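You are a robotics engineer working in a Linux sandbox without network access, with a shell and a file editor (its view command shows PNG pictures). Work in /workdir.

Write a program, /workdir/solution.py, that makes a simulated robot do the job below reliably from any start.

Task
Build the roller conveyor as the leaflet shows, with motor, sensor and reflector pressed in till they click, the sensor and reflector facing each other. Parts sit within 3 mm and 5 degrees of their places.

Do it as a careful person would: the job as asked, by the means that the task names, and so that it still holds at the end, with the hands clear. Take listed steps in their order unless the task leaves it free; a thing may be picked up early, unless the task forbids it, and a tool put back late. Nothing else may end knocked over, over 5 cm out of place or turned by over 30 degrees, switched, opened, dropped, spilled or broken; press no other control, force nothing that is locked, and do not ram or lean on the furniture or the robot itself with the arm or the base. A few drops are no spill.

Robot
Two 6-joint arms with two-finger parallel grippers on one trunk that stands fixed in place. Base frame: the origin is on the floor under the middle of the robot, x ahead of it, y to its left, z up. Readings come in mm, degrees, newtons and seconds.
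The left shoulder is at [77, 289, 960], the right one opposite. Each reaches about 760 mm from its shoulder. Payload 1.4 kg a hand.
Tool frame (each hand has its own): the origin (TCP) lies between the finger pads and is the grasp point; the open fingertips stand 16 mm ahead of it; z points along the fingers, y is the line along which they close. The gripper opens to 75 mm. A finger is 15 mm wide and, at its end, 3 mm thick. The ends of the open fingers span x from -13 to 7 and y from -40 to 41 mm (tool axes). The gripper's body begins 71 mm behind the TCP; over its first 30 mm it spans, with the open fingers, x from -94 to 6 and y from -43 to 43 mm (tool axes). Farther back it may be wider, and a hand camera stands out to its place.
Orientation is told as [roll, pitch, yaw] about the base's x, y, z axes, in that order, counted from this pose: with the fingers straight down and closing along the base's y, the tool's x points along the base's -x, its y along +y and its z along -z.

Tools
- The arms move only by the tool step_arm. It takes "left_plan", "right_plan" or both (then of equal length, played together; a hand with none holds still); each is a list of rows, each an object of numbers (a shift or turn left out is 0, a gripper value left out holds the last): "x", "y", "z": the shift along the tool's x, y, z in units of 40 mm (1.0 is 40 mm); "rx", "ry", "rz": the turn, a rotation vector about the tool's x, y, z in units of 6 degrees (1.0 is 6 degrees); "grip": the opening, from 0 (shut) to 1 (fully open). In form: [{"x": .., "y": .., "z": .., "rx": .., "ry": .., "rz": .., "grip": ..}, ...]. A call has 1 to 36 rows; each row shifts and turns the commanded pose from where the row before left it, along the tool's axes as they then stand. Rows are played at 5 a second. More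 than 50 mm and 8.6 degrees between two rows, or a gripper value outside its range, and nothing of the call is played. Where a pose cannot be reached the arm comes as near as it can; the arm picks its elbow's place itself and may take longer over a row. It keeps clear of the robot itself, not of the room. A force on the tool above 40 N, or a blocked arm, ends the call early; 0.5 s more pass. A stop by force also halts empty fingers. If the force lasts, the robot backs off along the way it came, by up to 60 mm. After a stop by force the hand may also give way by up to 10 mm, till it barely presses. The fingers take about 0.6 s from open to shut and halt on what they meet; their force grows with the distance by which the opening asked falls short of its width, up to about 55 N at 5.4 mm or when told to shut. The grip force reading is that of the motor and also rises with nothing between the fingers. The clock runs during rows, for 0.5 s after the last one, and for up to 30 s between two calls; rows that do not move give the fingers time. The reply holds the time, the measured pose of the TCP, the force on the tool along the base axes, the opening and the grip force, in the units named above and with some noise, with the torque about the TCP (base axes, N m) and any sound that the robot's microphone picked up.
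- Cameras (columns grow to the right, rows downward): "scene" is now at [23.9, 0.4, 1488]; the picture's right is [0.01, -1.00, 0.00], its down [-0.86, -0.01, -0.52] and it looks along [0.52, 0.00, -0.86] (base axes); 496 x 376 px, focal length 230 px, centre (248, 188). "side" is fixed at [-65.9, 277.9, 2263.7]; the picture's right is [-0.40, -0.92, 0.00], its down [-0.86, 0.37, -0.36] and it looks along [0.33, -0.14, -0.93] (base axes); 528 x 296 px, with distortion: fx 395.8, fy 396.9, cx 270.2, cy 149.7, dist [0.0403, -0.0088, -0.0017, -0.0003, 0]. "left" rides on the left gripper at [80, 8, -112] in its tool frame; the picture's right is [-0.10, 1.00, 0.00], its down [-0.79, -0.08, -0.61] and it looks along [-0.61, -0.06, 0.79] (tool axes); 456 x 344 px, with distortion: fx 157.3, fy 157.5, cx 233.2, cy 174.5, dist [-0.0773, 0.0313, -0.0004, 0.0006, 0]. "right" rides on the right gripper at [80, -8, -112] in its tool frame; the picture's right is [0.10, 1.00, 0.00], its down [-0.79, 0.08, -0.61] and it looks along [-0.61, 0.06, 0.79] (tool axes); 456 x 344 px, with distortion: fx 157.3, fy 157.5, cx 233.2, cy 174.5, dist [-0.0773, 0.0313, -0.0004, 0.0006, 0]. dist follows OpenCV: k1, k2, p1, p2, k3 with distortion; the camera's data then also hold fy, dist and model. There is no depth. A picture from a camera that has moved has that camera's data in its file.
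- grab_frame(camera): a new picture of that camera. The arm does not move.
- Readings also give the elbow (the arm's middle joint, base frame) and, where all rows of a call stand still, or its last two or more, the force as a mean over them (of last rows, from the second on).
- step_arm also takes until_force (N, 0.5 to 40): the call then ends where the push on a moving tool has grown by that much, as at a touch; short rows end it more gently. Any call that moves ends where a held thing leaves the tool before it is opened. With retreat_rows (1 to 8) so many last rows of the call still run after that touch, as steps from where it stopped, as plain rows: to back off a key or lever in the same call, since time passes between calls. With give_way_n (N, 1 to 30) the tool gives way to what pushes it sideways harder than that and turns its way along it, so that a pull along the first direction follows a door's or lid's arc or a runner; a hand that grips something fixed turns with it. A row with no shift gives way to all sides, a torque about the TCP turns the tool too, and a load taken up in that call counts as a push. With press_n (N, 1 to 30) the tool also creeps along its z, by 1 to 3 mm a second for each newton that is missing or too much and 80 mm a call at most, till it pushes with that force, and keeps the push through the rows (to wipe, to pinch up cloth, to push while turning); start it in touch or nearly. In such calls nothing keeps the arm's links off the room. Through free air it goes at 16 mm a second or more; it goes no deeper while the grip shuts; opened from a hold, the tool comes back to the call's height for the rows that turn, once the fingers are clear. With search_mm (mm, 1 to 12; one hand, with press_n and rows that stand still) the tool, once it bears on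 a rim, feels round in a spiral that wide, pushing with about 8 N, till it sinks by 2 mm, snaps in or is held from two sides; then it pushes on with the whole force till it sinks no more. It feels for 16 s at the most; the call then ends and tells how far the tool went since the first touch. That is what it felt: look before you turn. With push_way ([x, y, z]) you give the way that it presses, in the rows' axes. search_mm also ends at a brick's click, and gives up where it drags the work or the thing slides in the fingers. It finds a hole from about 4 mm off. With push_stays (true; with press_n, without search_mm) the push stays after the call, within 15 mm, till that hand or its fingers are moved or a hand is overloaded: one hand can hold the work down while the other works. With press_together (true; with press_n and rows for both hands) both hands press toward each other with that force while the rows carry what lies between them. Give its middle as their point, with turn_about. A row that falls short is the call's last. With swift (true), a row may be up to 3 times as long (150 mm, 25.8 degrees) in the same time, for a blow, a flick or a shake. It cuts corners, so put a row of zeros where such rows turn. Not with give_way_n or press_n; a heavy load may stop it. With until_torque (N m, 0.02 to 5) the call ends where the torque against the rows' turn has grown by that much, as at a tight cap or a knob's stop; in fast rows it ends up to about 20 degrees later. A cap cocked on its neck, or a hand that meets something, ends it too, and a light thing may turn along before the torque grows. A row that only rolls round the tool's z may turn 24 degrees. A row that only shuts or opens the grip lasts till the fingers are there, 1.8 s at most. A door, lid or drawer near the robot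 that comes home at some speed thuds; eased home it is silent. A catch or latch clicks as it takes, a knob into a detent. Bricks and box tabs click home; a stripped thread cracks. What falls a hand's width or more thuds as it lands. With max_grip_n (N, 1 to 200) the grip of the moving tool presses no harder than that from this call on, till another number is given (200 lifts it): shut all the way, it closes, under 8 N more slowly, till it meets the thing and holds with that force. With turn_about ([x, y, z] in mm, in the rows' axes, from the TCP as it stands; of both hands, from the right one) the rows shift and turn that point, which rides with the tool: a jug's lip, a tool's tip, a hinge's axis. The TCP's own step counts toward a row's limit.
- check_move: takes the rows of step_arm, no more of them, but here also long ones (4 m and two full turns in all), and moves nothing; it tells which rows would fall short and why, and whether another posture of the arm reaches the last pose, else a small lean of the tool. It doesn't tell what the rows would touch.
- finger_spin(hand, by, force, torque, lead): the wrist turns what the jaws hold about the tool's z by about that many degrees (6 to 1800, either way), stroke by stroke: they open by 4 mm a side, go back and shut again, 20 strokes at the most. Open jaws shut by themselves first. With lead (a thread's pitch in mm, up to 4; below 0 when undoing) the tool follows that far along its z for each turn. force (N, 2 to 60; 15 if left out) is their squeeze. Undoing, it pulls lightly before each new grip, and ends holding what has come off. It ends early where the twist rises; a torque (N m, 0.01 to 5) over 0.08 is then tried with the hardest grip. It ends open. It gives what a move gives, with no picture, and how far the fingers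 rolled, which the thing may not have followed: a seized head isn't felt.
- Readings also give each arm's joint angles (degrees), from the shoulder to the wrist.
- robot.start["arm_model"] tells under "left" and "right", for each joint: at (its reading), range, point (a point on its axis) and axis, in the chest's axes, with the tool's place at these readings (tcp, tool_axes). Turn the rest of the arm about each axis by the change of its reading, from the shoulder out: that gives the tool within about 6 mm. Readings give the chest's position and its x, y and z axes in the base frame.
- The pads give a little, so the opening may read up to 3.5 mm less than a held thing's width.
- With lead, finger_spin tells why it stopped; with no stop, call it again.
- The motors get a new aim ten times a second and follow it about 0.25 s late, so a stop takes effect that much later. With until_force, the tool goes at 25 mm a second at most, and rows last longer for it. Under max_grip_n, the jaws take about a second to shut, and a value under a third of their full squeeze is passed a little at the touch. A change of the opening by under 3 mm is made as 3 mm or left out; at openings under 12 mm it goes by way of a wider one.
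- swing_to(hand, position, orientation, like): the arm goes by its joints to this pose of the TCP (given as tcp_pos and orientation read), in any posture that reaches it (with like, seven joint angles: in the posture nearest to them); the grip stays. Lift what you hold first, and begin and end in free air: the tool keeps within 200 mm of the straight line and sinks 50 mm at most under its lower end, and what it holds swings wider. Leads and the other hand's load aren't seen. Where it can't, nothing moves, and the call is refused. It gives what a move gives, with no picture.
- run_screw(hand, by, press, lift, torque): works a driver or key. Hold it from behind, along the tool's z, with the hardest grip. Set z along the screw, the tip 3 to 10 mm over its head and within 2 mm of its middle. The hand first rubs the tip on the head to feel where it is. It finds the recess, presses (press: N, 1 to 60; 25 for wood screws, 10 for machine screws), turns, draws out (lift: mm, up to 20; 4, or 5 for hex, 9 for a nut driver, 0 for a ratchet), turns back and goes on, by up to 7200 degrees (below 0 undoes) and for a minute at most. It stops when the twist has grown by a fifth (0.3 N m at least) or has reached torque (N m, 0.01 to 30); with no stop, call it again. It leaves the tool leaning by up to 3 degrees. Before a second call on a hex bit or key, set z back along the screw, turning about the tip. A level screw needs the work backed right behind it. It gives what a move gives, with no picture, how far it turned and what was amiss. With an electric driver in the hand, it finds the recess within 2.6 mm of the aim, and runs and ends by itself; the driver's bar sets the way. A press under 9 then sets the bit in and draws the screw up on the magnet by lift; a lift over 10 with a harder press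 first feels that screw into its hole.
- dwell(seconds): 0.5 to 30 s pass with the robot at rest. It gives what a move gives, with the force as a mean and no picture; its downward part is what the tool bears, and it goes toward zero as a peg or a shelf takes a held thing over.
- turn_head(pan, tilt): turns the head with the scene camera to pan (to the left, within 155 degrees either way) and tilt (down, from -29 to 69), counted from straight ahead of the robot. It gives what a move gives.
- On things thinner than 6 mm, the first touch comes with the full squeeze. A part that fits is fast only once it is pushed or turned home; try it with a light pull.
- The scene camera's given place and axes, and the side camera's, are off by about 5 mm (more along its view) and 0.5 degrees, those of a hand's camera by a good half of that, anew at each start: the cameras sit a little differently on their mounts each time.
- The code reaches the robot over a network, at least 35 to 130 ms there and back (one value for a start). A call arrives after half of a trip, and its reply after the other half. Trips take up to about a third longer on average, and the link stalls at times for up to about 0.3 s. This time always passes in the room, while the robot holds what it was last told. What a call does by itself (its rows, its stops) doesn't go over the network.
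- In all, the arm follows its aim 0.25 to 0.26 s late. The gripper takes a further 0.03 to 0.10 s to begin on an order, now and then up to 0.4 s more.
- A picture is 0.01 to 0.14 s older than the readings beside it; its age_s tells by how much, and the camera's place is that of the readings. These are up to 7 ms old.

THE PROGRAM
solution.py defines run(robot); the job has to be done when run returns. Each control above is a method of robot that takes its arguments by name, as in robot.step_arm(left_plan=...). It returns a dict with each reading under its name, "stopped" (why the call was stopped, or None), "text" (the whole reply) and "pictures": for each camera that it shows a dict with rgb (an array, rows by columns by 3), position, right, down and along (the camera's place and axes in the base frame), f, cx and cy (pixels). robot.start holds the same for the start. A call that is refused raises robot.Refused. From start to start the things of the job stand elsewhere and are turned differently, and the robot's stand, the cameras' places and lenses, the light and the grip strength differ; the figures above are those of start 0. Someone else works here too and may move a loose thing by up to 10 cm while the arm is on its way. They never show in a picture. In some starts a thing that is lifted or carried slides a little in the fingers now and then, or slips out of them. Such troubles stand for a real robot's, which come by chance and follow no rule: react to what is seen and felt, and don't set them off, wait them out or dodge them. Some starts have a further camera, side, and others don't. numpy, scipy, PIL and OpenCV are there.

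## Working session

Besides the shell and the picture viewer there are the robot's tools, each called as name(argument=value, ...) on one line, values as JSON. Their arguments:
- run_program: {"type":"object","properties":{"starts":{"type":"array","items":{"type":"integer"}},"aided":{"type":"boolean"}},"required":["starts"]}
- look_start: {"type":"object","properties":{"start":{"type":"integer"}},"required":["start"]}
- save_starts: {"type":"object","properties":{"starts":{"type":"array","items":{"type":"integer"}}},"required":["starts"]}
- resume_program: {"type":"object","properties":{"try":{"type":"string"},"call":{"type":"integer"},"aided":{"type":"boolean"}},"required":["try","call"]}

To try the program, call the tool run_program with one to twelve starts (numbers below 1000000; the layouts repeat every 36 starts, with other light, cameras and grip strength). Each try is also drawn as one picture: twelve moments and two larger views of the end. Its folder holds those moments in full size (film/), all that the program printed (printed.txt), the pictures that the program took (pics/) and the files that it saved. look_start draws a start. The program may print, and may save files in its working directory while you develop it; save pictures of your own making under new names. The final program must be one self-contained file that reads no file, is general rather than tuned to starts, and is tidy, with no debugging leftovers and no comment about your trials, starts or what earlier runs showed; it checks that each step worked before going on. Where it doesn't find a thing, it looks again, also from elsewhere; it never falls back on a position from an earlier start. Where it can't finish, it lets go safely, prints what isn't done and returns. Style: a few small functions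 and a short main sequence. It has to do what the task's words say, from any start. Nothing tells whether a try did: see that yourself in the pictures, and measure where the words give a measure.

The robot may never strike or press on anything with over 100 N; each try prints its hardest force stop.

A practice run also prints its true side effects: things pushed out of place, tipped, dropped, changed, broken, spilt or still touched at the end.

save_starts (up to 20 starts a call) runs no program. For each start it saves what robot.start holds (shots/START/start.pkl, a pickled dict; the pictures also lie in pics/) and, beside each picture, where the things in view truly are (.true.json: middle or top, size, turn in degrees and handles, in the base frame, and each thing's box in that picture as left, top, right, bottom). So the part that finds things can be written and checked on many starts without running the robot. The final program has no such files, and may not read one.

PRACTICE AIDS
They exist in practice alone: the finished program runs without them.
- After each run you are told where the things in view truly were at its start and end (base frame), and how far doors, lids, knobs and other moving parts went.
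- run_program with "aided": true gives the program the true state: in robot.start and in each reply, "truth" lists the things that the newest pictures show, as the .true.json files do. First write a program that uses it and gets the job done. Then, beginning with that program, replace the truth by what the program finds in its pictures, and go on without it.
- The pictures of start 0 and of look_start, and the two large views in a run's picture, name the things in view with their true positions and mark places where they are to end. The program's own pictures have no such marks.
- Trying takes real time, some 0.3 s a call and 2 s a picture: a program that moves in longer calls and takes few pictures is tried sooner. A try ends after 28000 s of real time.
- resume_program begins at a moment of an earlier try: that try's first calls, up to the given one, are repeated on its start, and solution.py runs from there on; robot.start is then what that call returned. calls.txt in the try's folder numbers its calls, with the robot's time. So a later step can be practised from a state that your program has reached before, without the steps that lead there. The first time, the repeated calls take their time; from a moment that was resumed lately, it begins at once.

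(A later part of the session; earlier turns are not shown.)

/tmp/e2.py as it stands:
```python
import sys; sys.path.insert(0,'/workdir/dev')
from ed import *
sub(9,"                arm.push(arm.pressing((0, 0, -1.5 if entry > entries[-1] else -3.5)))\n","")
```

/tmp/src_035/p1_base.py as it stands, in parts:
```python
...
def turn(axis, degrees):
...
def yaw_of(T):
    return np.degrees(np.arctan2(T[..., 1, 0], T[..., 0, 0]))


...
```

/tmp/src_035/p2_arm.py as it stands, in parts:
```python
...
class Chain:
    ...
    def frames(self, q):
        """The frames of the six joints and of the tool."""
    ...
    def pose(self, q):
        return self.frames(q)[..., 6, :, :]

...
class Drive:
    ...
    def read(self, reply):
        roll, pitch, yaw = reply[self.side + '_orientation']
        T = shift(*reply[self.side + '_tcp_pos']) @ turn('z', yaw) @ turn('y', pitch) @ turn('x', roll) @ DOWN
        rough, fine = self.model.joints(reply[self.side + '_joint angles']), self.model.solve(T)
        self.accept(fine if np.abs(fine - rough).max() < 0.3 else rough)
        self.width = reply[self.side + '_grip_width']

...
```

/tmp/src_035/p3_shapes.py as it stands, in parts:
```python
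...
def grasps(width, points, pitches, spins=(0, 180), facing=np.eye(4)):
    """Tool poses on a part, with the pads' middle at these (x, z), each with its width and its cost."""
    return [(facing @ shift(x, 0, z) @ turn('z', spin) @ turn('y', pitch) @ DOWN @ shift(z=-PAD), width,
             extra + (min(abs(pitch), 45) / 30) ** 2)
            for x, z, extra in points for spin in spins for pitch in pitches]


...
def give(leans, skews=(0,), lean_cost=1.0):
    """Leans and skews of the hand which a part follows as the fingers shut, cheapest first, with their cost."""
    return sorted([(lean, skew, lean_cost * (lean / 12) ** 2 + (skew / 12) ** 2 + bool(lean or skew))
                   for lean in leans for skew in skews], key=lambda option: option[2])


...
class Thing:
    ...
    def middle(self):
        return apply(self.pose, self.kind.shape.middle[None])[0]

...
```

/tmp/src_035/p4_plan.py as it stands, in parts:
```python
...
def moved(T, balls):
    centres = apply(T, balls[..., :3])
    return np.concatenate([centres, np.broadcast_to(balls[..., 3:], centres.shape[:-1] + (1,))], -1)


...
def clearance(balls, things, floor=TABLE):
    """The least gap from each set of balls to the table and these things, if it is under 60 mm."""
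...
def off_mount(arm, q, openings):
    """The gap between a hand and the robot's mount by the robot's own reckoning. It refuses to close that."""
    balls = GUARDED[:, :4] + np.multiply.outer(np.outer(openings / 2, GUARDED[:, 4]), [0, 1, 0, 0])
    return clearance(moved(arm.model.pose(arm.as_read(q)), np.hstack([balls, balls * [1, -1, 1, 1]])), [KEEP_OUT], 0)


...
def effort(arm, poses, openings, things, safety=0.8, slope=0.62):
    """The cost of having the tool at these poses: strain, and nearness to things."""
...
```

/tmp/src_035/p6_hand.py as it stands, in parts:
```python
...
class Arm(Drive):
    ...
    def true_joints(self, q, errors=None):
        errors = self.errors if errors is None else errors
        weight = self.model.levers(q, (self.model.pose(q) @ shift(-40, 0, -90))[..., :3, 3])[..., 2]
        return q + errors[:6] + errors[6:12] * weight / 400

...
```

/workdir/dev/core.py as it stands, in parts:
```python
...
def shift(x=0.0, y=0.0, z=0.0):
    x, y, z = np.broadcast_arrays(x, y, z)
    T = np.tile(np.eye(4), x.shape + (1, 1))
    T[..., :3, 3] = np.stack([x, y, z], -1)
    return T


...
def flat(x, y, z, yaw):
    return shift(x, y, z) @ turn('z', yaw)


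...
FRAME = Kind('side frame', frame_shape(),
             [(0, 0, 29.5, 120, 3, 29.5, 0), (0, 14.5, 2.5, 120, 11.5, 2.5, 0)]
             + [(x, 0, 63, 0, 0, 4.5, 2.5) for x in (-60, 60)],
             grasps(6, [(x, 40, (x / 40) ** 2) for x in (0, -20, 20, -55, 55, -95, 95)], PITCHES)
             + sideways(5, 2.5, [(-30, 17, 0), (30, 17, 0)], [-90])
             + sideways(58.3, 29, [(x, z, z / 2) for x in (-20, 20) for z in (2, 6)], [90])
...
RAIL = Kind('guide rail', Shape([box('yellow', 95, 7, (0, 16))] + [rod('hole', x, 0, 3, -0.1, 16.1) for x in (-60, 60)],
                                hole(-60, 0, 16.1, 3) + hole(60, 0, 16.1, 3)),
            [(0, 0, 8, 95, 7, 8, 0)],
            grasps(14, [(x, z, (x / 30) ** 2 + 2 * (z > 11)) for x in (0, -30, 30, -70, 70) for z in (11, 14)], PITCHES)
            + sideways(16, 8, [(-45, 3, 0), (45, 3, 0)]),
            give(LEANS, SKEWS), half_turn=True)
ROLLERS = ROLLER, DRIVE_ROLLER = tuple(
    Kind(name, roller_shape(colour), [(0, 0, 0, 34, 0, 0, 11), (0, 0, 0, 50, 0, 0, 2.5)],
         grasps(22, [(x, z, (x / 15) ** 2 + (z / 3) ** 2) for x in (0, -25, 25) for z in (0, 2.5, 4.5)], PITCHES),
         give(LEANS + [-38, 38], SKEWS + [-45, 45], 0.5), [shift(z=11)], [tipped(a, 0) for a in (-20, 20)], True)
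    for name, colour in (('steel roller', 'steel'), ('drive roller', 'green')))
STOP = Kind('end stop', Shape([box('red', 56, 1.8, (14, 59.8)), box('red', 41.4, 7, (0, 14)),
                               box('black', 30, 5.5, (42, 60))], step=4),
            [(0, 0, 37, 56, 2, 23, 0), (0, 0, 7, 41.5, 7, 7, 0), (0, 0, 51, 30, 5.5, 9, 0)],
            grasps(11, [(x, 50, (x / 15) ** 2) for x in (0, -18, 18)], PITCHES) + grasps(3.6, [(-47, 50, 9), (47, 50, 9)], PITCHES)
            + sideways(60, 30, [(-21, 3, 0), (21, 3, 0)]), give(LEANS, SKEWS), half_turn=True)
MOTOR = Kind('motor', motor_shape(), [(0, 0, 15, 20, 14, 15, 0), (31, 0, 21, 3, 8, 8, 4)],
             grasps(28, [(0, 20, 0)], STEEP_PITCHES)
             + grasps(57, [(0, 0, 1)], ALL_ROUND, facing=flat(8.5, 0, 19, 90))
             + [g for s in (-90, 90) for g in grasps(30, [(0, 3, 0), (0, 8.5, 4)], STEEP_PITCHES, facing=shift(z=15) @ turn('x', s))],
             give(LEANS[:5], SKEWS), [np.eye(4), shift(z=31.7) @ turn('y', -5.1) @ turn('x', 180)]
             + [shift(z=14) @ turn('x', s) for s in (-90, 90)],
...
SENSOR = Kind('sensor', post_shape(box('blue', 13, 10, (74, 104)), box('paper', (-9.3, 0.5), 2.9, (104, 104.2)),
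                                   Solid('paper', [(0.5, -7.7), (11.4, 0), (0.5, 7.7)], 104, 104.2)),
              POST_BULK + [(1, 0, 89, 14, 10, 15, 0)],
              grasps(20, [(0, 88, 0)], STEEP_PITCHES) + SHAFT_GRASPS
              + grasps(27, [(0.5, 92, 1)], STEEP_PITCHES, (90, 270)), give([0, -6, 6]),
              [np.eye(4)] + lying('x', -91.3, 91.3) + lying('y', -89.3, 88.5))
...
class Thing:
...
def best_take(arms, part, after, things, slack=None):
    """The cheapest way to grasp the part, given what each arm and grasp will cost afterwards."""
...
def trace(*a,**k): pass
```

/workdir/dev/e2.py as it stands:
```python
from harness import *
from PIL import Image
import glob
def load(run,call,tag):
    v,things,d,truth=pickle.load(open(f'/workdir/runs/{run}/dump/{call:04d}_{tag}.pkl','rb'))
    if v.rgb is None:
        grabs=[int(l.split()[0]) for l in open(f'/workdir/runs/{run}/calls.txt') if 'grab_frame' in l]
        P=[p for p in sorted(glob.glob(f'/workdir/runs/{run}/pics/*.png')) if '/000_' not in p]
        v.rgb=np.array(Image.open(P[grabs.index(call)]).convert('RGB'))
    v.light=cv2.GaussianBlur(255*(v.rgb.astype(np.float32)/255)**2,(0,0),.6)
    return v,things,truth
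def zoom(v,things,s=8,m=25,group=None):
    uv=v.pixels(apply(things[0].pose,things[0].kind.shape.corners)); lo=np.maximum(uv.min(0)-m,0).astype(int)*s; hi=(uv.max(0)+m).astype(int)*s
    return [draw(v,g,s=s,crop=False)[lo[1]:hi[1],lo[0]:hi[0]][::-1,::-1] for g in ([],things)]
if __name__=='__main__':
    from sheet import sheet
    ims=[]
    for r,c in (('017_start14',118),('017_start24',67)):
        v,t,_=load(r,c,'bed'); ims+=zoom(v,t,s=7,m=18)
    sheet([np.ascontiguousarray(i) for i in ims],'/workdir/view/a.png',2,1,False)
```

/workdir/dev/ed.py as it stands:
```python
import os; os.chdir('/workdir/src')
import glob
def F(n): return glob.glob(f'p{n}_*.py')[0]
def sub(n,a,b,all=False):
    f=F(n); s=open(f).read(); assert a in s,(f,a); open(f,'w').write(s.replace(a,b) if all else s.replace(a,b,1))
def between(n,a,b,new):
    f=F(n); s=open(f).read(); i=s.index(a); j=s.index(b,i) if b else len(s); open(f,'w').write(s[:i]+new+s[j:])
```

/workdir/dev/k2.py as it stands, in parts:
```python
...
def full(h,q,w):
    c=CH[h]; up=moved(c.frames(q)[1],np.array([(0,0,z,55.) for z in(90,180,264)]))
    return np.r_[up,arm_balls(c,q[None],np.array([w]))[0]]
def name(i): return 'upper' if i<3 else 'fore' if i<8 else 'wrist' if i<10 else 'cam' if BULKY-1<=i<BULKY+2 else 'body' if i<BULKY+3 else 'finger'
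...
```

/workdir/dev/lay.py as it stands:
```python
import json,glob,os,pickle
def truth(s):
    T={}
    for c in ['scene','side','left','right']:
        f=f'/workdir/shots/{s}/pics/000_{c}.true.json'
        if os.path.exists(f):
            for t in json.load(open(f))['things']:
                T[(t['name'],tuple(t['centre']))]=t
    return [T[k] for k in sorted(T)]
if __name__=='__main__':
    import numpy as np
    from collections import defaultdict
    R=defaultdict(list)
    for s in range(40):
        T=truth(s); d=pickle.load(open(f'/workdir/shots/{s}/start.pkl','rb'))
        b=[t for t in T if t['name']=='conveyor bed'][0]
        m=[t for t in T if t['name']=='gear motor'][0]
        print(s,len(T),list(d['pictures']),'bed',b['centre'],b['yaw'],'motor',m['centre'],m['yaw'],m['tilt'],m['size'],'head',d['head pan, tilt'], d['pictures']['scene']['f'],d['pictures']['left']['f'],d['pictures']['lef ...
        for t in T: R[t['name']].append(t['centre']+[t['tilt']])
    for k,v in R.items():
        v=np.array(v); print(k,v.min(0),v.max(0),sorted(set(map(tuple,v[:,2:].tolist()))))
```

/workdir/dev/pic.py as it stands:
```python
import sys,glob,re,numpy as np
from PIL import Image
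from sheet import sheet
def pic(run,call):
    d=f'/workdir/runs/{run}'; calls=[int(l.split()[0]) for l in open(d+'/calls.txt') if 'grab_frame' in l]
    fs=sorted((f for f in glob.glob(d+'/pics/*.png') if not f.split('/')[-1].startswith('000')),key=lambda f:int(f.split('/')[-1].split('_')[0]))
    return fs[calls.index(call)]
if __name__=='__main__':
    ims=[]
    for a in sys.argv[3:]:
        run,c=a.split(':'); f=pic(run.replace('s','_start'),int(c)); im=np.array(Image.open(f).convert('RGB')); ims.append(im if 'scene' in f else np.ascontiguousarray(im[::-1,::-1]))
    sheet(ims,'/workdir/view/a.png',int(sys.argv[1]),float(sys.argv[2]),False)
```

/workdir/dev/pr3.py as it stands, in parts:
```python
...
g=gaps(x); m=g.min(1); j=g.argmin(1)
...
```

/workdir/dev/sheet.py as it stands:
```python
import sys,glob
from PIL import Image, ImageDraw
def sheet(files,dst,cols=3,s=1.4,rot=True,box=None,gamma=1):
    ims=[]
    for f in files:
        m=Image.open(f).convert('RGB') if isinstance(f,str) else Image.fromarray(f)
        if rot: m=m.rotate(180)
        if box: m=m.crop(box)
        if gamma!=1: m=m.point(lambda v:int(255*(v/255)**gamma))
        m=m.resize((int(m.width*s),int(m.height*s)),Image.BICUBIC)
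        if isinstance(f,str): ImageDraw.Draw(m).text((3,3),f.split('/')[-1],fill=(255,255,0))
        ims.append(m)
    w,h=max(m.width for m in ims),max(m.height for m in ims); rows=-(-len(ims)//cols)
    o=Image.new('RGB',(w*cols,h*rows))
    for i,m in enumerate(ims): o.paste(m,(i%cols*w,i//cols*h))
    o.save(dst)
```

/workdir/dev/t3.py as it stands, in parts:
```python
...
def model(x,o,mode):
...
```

View /workdir/view/a.png

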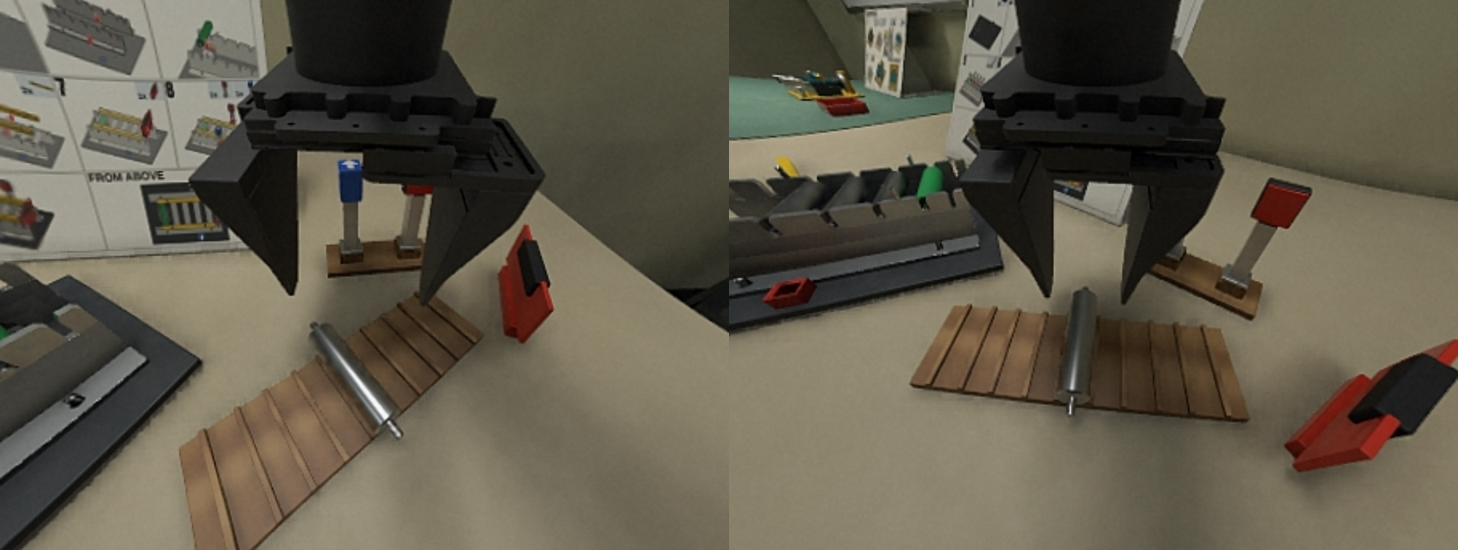

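```bash
cd /workdir/dev; python - <<'EOF'
from e2 import *
for i in (5,6,7):
  cell,_,_=pickle.load(open(f'/workdir/runs/035_start112/step{i}.pkl','rb'))
  print([(t.kind.name[-6:],*t.middle.round().astype(int).tolist(),round(yaw_of(t.pose)),t.belief) for t in cell.things if t.kind in(CRADLE,ROLLER) and not t.fitted],[k.name for k in cell.put_off])
EOF
grep -E 'STEP|TROUBLE|refresh steel|find steel|spot|seek|cradle' ../runs/035_start112/notes.txt | cut -c1-110 | awk '$1<845' | awk 'NR>6' | grep -vE 'spot.*(rail|frame|stop|sensor|lector|stand)' | head -70
```

```text
[('cradle', 423, -144, 743, -90, 1), ('roller', 426, -152, 758, -1, 1), ('roller', 421, -231, 759, -9, 1.0)] ['steel roller']
[('cradle', 421, -146, 744, -90, 1), ('roller', 422, -236, 758, 0, 1)] ['steel roller']
[('cradle', 421, -148, 745, -89, 1)] ['steel roller']
68 137s STEP 0 motor
82 165s spot [581.0 -25.9 752.2] motor 1
85 169s refresh steel roller 0.88 0.36 4.29 off [8.7 4.1 -0.5]
85 169s refresh steel roller 0.97 0.78 5.99 off [7.7 -0.3 -2.0]
85 169s refresh steel roller 0.89 0.48 3.49 off [9.2 2.9 -1.0]
85 169s spot [420.7 -56.6 759.1] steel roller 1
88 173s refresh steel roller 0.88 0.51 15.68 off [-5.4 8.8 0.7]
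88 173s refresh steel roller 1.00 0.72 0.51 off [7.6 -0.4 -1.7]
88 173s refresh steel roller 0.88 0.37 2.36 off [7.5 2.6 -1.1]
88 173s spot [409.6 -49.2 759.7] steel roller 2
91 179s refresh steel roller 0.96 0.58 12.61 off [5.8 14.0 1.0]
91 179s refresh cradle 0.73 0.88 4.99 off [7.4 0.6 -2.1]
91 179s refresh steel roller 0.74 0.65 1.54 off [7.0 -0.5 -1.2]
91 179s refresh steel roller 1.00 0.50 1.13 off [8.7 2.3 -0.5]
91 179s refresh steel roller 0.97 0.75 10.66 off [7.4 -1.1 -0.4]
91 179s spot [420.8 -44.0 760.0] steel roller 3
94 183s refresh steel roller 1.00 0.42 15.63 off [-4.9 6.1 -0.3]
94 183s refresh steel roller 1.00 0.63 1.11 off [7.6 -1.1 -1.5]
94 183s refresh steel roller 1.00 0.63 7.20 off [7.1 8.9 -0.6]
94 183s refresh steel roller 1.00 0.74 1.39 off [8.1 -1.2 -1.3]
94 183s spot [410.1 -139.9 758.7] steel roller 1
97 187s refresh steel roller 1.00 0.44 2.53 off [-2.9 7.0 0.0]
97 187s refresh steel roller 1.00 0.70 0.86 off [7.9 -1.5 -0.9]
97 187s refresh steel roller 0.95 0.48 2.24 off [9.2 8.7 -0.9]
97 187s refresh steel roller 1.00 0.49 3.65 off [8.3 0.9 -1.2]
97 187s spot [412.1 -139.0 759.0] steel roller 2
100 192s refresh steel roller 1.00 0.56 12.64 off [9.3 4.5 -0.3]
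100 192s refresh cradle 0.77 0.92 2.81 off [7.1 -1.3 -1.5]
100 192s refresh steel roller 0.96 0.54 3.05 off [7.0 8.6 0.5]
100 192s refresh steel roller 0.96 0.58 5.05 off [9.0 2.4 -0.3]
100 192s spot [424.3 -141.5 758.7] steel roller 3
104 200s find steel roller 0.80 0.61 [688.0 256.1 751.3] off [273.0 314.1 -7.7]
104 200s find steel roller 0.65 0.61 [688.0 256.1 751.3] off [273.0 314.1 -7.7]
107 206s spot [521.3 -343.2 751.8] drive roller 1
107 206s find steel roller 0.70 0.29 [546.1 -142.3 751.8] off [131.1 3.7 -7.2]
107 206s find steel roller 0.55 0.29 [546.1 -142.3 751.8] off [131.1 3.7 -7.2]
112 219s spot [655.0 480.0 755.0] None 1
112 219s find steel roller 0.70 -0.61 [742.8 359.8 751.0] off [327.8 417.8 -8.0]
112 219s find steel roller 0.55 -0.61 [742.8 359.8 751.0] off [327.8 417.8 -8.0]
115 227s spot [205.0 465.0 755.0] None 1
115 227s find steel roller 0.70 0.61 [688.0 256.1 751.3] off [273.0 314.1 -7.7]
115 227s find steel roller 0.55 0.61 [688.0 256.1 751.3] off [273.0 314.1 -7.7]
118 236s refresh steel roller 1.00 0.55 9.32 off [281.0 312.5 -7.3]
118 236s spot [696.0 254.5 751.7] steel roller 1
121 241s refresh steel roller 1.00 0.56 2.58 off [282.6 310.9 -8.0]
121 241s spot [697.6 252.9 751.0] steel roller 2
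124 246s refresh steel roller 1.00 0.57 1.66 off [282.4 311.4 -7.8]
124 246s spot [697.4 253.4 751.2] steel roller 3
124 246s find steel roller 0.70 0.32 [711.9 80.0 751.1] off [296.9 138.0 -7.9]
124 246s find steel roller 0.55 0.32 [711.9 80.0 751.1] off [296.9 138.0 -7.9]
129 259s spot [205.0 -450.0 755.0] None 1
129 259s find steel roller 0.70 0.46 [296.1 -95.4 750.9] off [-9.9 -19.4 -0.1]
129 259s find steel roller 0.55 0.46 [296.1 -95.4 750.9] off [-9.9 -19.4 -0.1]
132 265s refresh cradle 0.80 1.13 2.30 off [7.8 0.9 -1.8]
132 265s refresh steel roller 1.00 0.78 3.00 off [7.7 0.7 -0.7]
132 265s refresh steel roller 1.00 0.63 11.63 off [4.6 7.4 0.0]
132 265s spot [296.1 -95.4 750.9] None 1
132 265s find steel roller 0.70 0.45 [362.4 -107.8 750.7] off [56.4 -31.8 -0.3]
132 265s find steel roller 0.55 0.45 [362.4 -107.8 750.7] off [56.4 -31.8 -0.3]
137 277s spot [205.0 360.0 755.0] None 1
137 277s find steel roller 0.70 0.53 [713.9 45.3 751.5] off [298.9 103.3 -7.5]
137 277s find steel roller 0.55 0.53 [713.9 45.3 751.5] off [298.9 103.3 -7.5]
140 284s spot [713.9 45.3 751.5] None 1
140 284s find steel roller 0.70 0.47 [711.0 48.3 751.0] off [296.0 106.3 -8.0]
140 284s find steel roller 0.55 0.47 [711.0 48.3 751.0] off [296.0 106.3 -8.0]
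145 299s spot [205.0 -285.0 755.0] None 1
145 299s find steel roller 0.70 0.42 [365.7 -106.1 750.6] off [-49.3 39.9 -8.4]
145 299s find steel roller 0.55 0.42 [365.7 -106.1 750.6] off [-49.3 39.9 -8.4]
148 307s spot [400.0 -525.0 755.0] None 1
148 307s find steel roller 0.70 0.57 [711.9 80.0 751.1] off [296.9 138.0 -7.9]
```

```bash
cd /workdir/dev; grep -E 'STEP|TROUBLE|refresh steel|find steel|spot|seek' ../runs/035_start112/notes.txt | sed -n '/STEP 7/,$p' | awk '$1<845' | grep -v 'roller 0.55 ' | cut -c1-100 | head -30; python - <<'EOF'
from pic import *
ims=[]
for c in (85,88,91,100):
    im=np.array(Image.open(pic('035_start112',c)).convert('RGB'))[::-1,::-1]; ims.append(np.ascontiguousarray(im[130:344,60:400]))
sheet(ims,'/workdir/view/a.png',2,2.5,False)
EOF
```

```text
712 1311s STEP 7 steel roller
716 1321s find steel roller 0.80 0.75 [423.8 -57.5 758.9] off [8.8 2.5 -0.1]
716 1321s find steel roller 0.65 0.75 [423.8 -57.5 758.9] off [8.8 2.5 -0.1]
719 1329s refresh steel roller 0.88 0.37 2.21 off [8.8 4.3 -0.7]
719 1329s spot [423.8 -57.5 758.9] steel roller 1
722 1333s refresh steel roller 0.88 0.46 16.84 off [-4.7 9.8 0.7]
722 1333s spot [410.3 -50.2 759.7] steel roller 2
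725 1338s refresh steel roller 0.89 0.55 12.22 off [5.5 14.4 0.8]
725 1338s spot [420.5 -45.6 759.8] steel roller 3
725 1338s find steel roller 0.70 0.37 [374.0 -108.6 751.0] off [-41.0 -48.6 -8.0]
728 1344s spot [374.0 -108.6 751.0] None 1
728 1344s find steel roller 0.70 0.39 [374.8 -104.8 751.2] off [-40.2 -44.8 -7.8]
731 1352s spot [205.0 -450.0 755.0] None 1
731 1352s find steel roller 0.70 0.31 [390.4 -186.4 751.1] off [-24.6 -126.4 -7.9]
735 1364s spot [205.0 -270.0 755.0] None 1
735 1364s find steel roller 0.70 0.25 [377.7 -115.4 751.0] off [-37.3 -55.4 -8.0]
740 1374s spot [220.0 480.0 755.0] None 1
740 1374s find steel roller 0.70 0.31 [390.4 -186.4 751.1] off [-24.6 -126.4 -7.9]
743 1382s spot [670.0 210.0 755.0] None 1
743 1382s find steel roller 0.70 0.33 [692.4 246.3 751.4] off [178.4 23.3 -44.6]
748 1394s spot [400.0 -330.0 755.0] None 1
748 1394s find steel roller 0.70 0.33 [374.1 -199.9 751.0] off [-40.9 -139.9 -8.0]
753 1406s spot [625.0 360.0 755.0] None 1
753 1406s find steel roller 0.70 0.41 [691.8 242.1 751.4] off [177.8 19.1 -44.6]
758 1418s spot [535.0 -420.0 755.0] None 1
758 1418s find steel roller 0.70 0.33 [390.4 -186.0 751.1] off [-24.6 -126.0 -7.9]
763 1430s spot [295.0 315.0 755.0] None 1
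763 1430s find steel roller 0.70 0.33 [390.4 -186.0 751.1] off [-24.6 -126.0 -7.9]
766 1436s spot [715.0 555.0 755.0] None 1
766 1436s find steel roller 0.70 0.33 [390.4 -186.0 751.1] off [-24.6 -126.0 -7.9]
```

View /workdir/view/a.png

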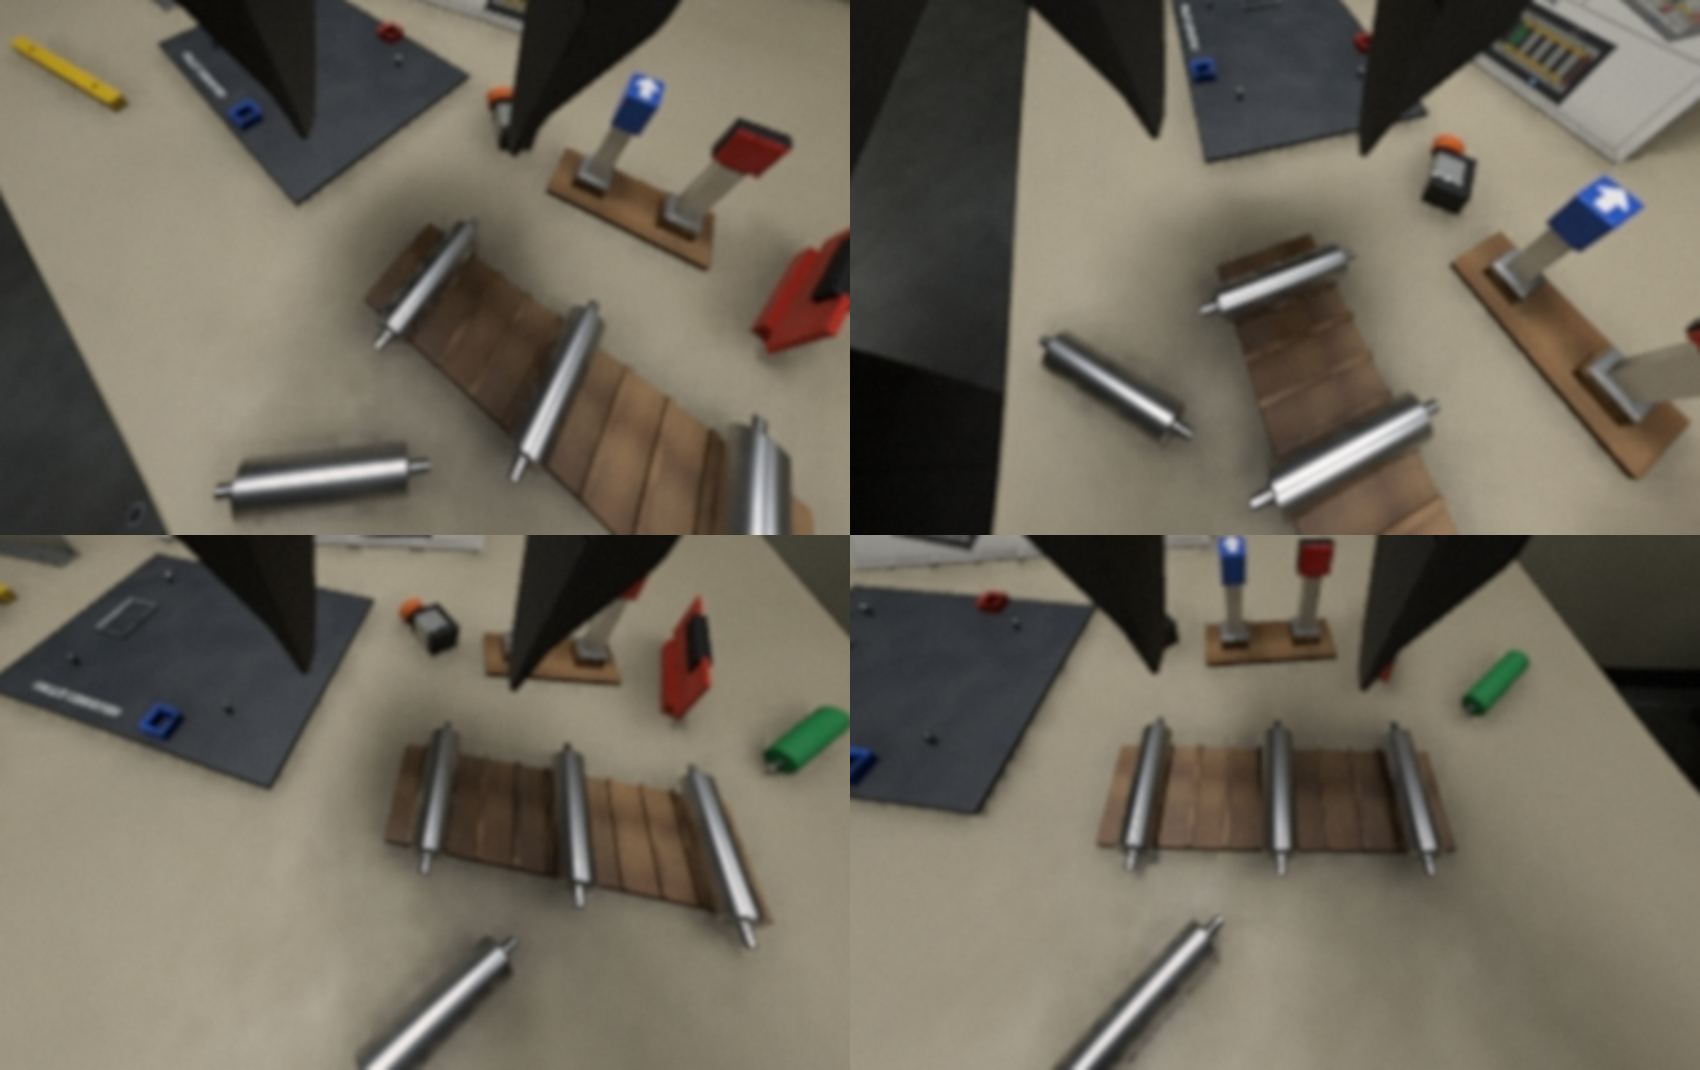

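```bash
cd /workdir/dev; cat > rf1.py <<'EOF'
from e2 import *
import re,sys
np.set_printoptions(linewidth=200,suppress=True)
def refusals(run):
    N={int(l.split()[0]):l for l in open(f'/workdir/runs/{run}/notes.txt') if "robot's body" in l}
    T=open(f'/workdir/runs/{run}/trace.txt').read()
    for m in re.finditer(r'^(\d+) ([lr]) \d+ q ([^\n]*?) lag[^\n]* w ([\d.]+)\n(\[\[.*?\]\])',T,re.S|re.M):
        if int(m[1]) in N:
            part=np.array([[float(x) for x in r.split()] for r in re.findall(r'\[([-\d. ]+)\]',m[5])]); row=int(re.search(r'row (\d+)',N[int(m[1])])[1])
            yield int(m[1]),m[2],np.array(m[3].split(),float),float(m[4]),part,row,re.search(r'short by ([\d.]+)',N[int(m[1])])[1]
if __name__=='__main__':
  for run in sys.argv[1:]:
    cell,_,_=pickle.load(open(f'/workdir/runs/{run}/step0.pkl','rb'))
    for n,side,q,w,part,row,short in refusals(run):
        arm=cell.arms[side=='r']; tj=arm.true_joints(part); g=off_mount(arm,tj,np.full(len(part),w))
        balls = GUARDED[:, :4] + np.outer(GUARDED[:, 4]*w/2, [0, 1, 0, 0]); B=moved(arm.model.pose(part[row]),np.r_[balls,balls*[1,-1,1,1]]); c=clearance(B[:,None],[KEEP_OUT],0)
        print(n,side,short,'gaps',g[max(row-2,0):row+3].round(),'ball',c.argmin(),B[c.argmin()].round(),'q',part[row].round(),'wrist',arm.model.frames(part[row])[4,:3,3].round())
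EOF
python rf1.py 035_start138 033_start102; ls pr*.py; head -30 pr3.py
```

```text
113 l 12.0 gaps [11.  6.  2.  4.  5.] ball 13 [171. -83. 789.  25.] q [-63.  68. -40.  -8. -17.  10.] wrist [ 281. -130.  926.]
131 r 3.0 gaps [7. 4. 3. 3. 2.] ball 13 [175. -63. 852.  25.] q [ 34.  13.  44. -53.  35. -80.] wrist [ 274. -156.  971.]
149 l 7.0 gaps [13.  6.  2.  2.  2.] ball 13 [173. -87. 794.  25.] q [-63.  67. -40.  -8. -17.  10.] wrist [ 282. -131.  933.]
167 r 6.0 gaps [8. 4. 3. 3. 2.] ball 13 [175. -63. 855.  25.] q [ 34.  12.  44. -53.  35. -80.] wrist [ 274. -156.  975.]
183 l 13.0 gaps [11.  7.  2.  4.  5.] ball 13 [172. -83. 790.  25.] q [-63.  68. -40.  -8. -17.   9.] wrist [ 281. -130.  927.]
199 r 4.0 gaps [11.  4. -1. -3. -4.] ball 5 [169. -62. 864.  25.] q [ 45.  21.  24. -29.  44.  86.] wrist [ 280.  -82. 1007.]
212 r 8.0 gaps [6. 3. 3. 3. 1.] ball 13 [175. -64. 851.  25.] q [ 34.  13.  44. -53.  35. -80.] wrist [ 275. -156.  971.]
228 l 4.0 gaps [13.  9.  4.  4.  4.] ball 13 [175. -85. 794.  25.] q [-63.  67. -40.  -8. -17.   9.] wrist [ 281. -131.  933.]
246 r 4.0 gaps [8. 4. 3. 3. 2.] ball 13 [175. -62. 856.  25.] q [ 34.  12.  44. -53.  35. -80.] wrist [ 274. -155.  976.]
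132 r 6.0 gaps [ 9.  3.  0. -0. -0.] ball 13 [172. -64. 858.  25.] q [ 39.  14.  36. -41.  25. -87.] wrist [ 275. -124.  994.]
149 l 13.0 gaps [14. 10. -2. -1.  1.] ball 13 [170. -80. 798.  25.] q [-60.  67. -36. -10. -25.   4.] wrist [ 298. -113.  922.]
167 r 7.0 gaps [ 8.  2. -2. -4. -4.] ball 5 [169. -63. 861.  25.] q [ 44.  21.  25. -30.  44.  86.] wrist [ 279.  -84. 1003.]
180 r 6.0 gaps [ 9.  2. -2. -3. -4.] ball 5 [169. -63. 861.  25.] q [ 44.  21.  25. -30.  44.  86.] wrist [ 279.  -84. 1003.]
196 r 5.0 gaps [10.  4.  0. -0. -0.] ball 13 [172. -64. 858.  25.] q [ 39.  14.  36. -41.  25. -88.] wrist [ 275. -125.  995.]
223 r 6.0 gaps [ 9.  4.  1.  1. -0.] ball 13 [173. -64. 857.  25.] q [ 39.  14.  36. -41.  25. -87.] wrist [ 276. -124.  993.]
237 r 7.0 gaps [ 9.  3. -0. -1. -2.] ball 5 [171. -66. 859.  25.] q [ 44.  21.  25. -30.  43.  86.] wrist [ 280.  -84. 1004.]
pr1.py
pr2.py
pr3.py
probe.py
probe2.py
from harness import *
from scipy.optimize import least_squares
F=[];hit=[];W=[]
for run,w in (('025',75),('027',30)):
  for s in (6,9):
    out,start=pickle.load(open(f'../runs/{run}_start{s}/probe.pkl','rb')); ch=Chain(start,('left','right')[s%2])
    for q,t in out:
        m=re.search(r"row (\d+)[^;]*?meet the robot",t); k=int(m[1])-1 if m else None
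        if k==0: continue
        F.append(ch.frames((q[k]+q[k-1])/2 if m else q[-1])); hit.append(bool(m)); W.append(w)
F=np.array(F); hit=np.array(hit); W=np.array(W); print(len(F),hit.mean())
# link, x,y,z,r, share of the opening; mirrored in y
init=[(6,91,1,-127,26,0),(6,-1,15,-55,30,1),(6,-1,30,-75,30,0),(6,-79,35,-70,36,0),(6,-70,10,-55,30,1),(6,-2,-5,4,25,1),(6,-6,3,-35,30,1),(6,16,10,-118,28,0),(4,-10,12,24,51,0),(6,-44,0,-130,50,0)]
L=[b[0] for b in init]; S=[b[5] for b in init]; x0=np.r_[np.array(init,float)[:,1:5].ravel(),144,801,854]
def gaps(x):
    B=x[:-3].reshape(-1,4); G=[]
    for sg in (1,-1):
        P=np.stack([apply(F[:,l],np.stack([0*W+b[0],sg*(b[1]+s*W/2),0*W+b[2]],-1)[:,None])[:,0] for l,s,b in zip(L,S,B)],1)
        d=np.stack([P[...,0]-x[-3],np.abs(P[...,1])-430,np.maximum(x[-2]-P[...,2],P[...,2]-x[-1])],-1)
        G.append(norm(np.maximum(d,0),axis=-1)+np.minimum(d.max(-1),0)-B[:,3])
    return np.min(G,0)
def res(x,t):
    g=gaps(x); m=g.min(1); m=m-t*np.log(np.exp(-(g-m[:,None])/t).sum(1))
    return np.r_[np.where(hit,m,np.minimum(m,0))/2,(x-x0)/np.r_[np.full(len(x)-3,25),30,30,30]]
x=x0
for t in (4,2,.5): x=least_squares(res,x,args=(t,),loss='soft_l1',max_nfev=40).x
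g=gaps(x); m=g.min(1); j=g.argmin(1)
for w in (75,30): print(w,np.percentile(m[hit&(W==w)],[0,2,10,50,90,98,100]).round(1),np.percentile(m[~hit&(W==w)],[0,5,50]).round(1),x[-3:].round())
for i,b in enumerate(x[:-3].reshape(-1,4)): print(L[i],S[i],b.round(),((j==i)&hit&(W==75)).sum(),((j==i)&hit&(W==30)).sum(),m[(j==i)&hit].std().round(1) if ((j==i)&hit).any() else '')
```

```bash
cd /workdir/dev; cat > re1.py <<'EOF'
from e2 import *
import core
from lay import truth
core.note=lambda *a,**k:None
np.set_printoptions(linewidth=200,suppress=True)
cell,_,_=pickle.load(open('/workdir/runs/035_start129/step0.pkl','rb')); arm=cell.arms[1]
def reach(kind,rest,limit=45):
    out=[]
    for yaw in range(0,180 if kind.half_turn else 360,30):
        lo,hi=560,800
        for _ in range(5):
            r=(lo+hi)/2; p=Thing(kind,flat(60+r,-300,740,yaw)@rest); p.pose=shift(*(np.r_[60+r,-300]-p.middle[:2]),0)@p.pose
            if best_take([arm],p,(0,),[]).cost<limit: lo=r
            else: hi=r
        out.append(lo)
    return np.array(out).astype(int)
if __name__=='__main__':
  for kind,i in ((MOTOR,2),(MOTOR,0),(ROLLER,0),(FRAME,0),(RAIL,0),(STOP,0),(SENSOR,0)):
    D=sorted((min(norm(np.array(t['centre'][:2])-(60,y)) for y in (300,-300)) for s in range(36) for t in truth(s) if KINDS.get(t['name']) in ((kind,) if kind is not ROLLER else ROLLERS)),reverse=True)
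    print(kind.name,i,reach(kind,kind.rests[i]),'layouts',len(D),np.array(D[:8]).astype(int))
EOF
python re1.py; grep -h 'is not where it was' ../runs/0{29,30,33,35}_start*/notes.txt | cut -d' ' -f4- | sort | uniq -c
```

```text
motor 2 [702 702 695 665 687 687 687 687 695 665 702 702] layouts 36 [666 615 610 602 601 597 589 586]
motor 0 [702 702 695 687 687 687 687 687 687 687 695 702] layouts 36 [666 615 610 602 601 597 589 586]
steel roller 0 [710 717 695 665 695 710] layouts 180 [661 659 651 648 647 647 645 642]
side frame 0 [792 785 740 680 740 785 792 792 762 702 762 792] layouts 72 [674 665 664 653 650 649 625 624]
guide rail 0 [755 747 702 642 702 747] layouts 72 [519 511 440 421 411 409 407 374]
end stop 0 [755 747 732 695 732 747] layouts 36 [595 584 579 575 571 571 566 563]
sensor 0 [732 717 710 732 717 710 732 717 710 732 717 710] layouts 36 [569 560 547 535 518 517 512 511]
      1 the bed is not where it was
      5 the guide rail is not where it was
      5 the motor is not where it was
      1 the sensor is not where it was
      8 the side frame is not where it was
     17 the steel roller is not where it was
```

```bash
cd /workdir/dev; cat > re2.py <<'EOF'
from re1 import *
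import copy
tilt,spin=(v.ravel() for v in np.meshgrid(range(30,85,4),range(0,360,15)))
for z in (755,762,770):
  for r in range(800,680,-10):
    P=shift(60+r,-300,z)@turn('y',-tilt)@turn('z',spin)@DOWN@shift(z=-14)
    c=effort(arm,P,0,[],0.8,1.1)
    if c.min()<25: print(z,r,c.min().round(),tilt[c.argmin()],spin[c.argmin()]); break
def variant(kind,G,slack):
    k=copy.copy(kind); k.grips,k.widths,k.costs=[np.array(v) for v in zip(*G)]; k.slack=slack; return k
G=[g for s in (-90, 90) for g in grasps(30, [(0, 3, 0),(0,8.5,4),(-13,8.5,5),(13,8.5,5)], STEEP_PITCHES, facing=shift(z=15) @ turn('x', s))]
print(reach(variant(MOTOR,G,MOTOR.slack),MOTOR.rests[2]))
print(reach(variant(MOTOR,G,give(LEANS,SKEWS)),MOTOR.rests[2]))
print(reach(variant(MOTOR,G,give(LEANS+[-38,38],SKEWS+[-45,45],.5)),MOTOR.rests[2]))
G=grasps(22, [(x, z, (x / 15) ** 2 + (z / 3) ** 2) for x in (0, -25, 25,-35,35) for z in (0, 2.5, 4.5,6.5)], PITCHES)
print(reach(variant(ROLLER,G,ROLLER.slack),ROLLER.rests[0]))
print(reach(ROLLER,ROLLER.rests[0],70),reach(MOTOR,MOTOR.rests[2],70))
EOF
python re2.py
```

```text
755 740 19.0 66 285
762 740 6.0 70 285
770 750 17.0 74 270
[717 710 702 657 695 695 695 702 695 665 702 710]
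[717 725 702 657 695 710 695 710 695 665 702 725]
[717 725 702 680 695 710 695 710 695 687 702 725]
[725 725 702 665 695 725]
[725 732 710 665 702 732] [717 725 710 680 702 710 702 710 710 687 717 725]
```

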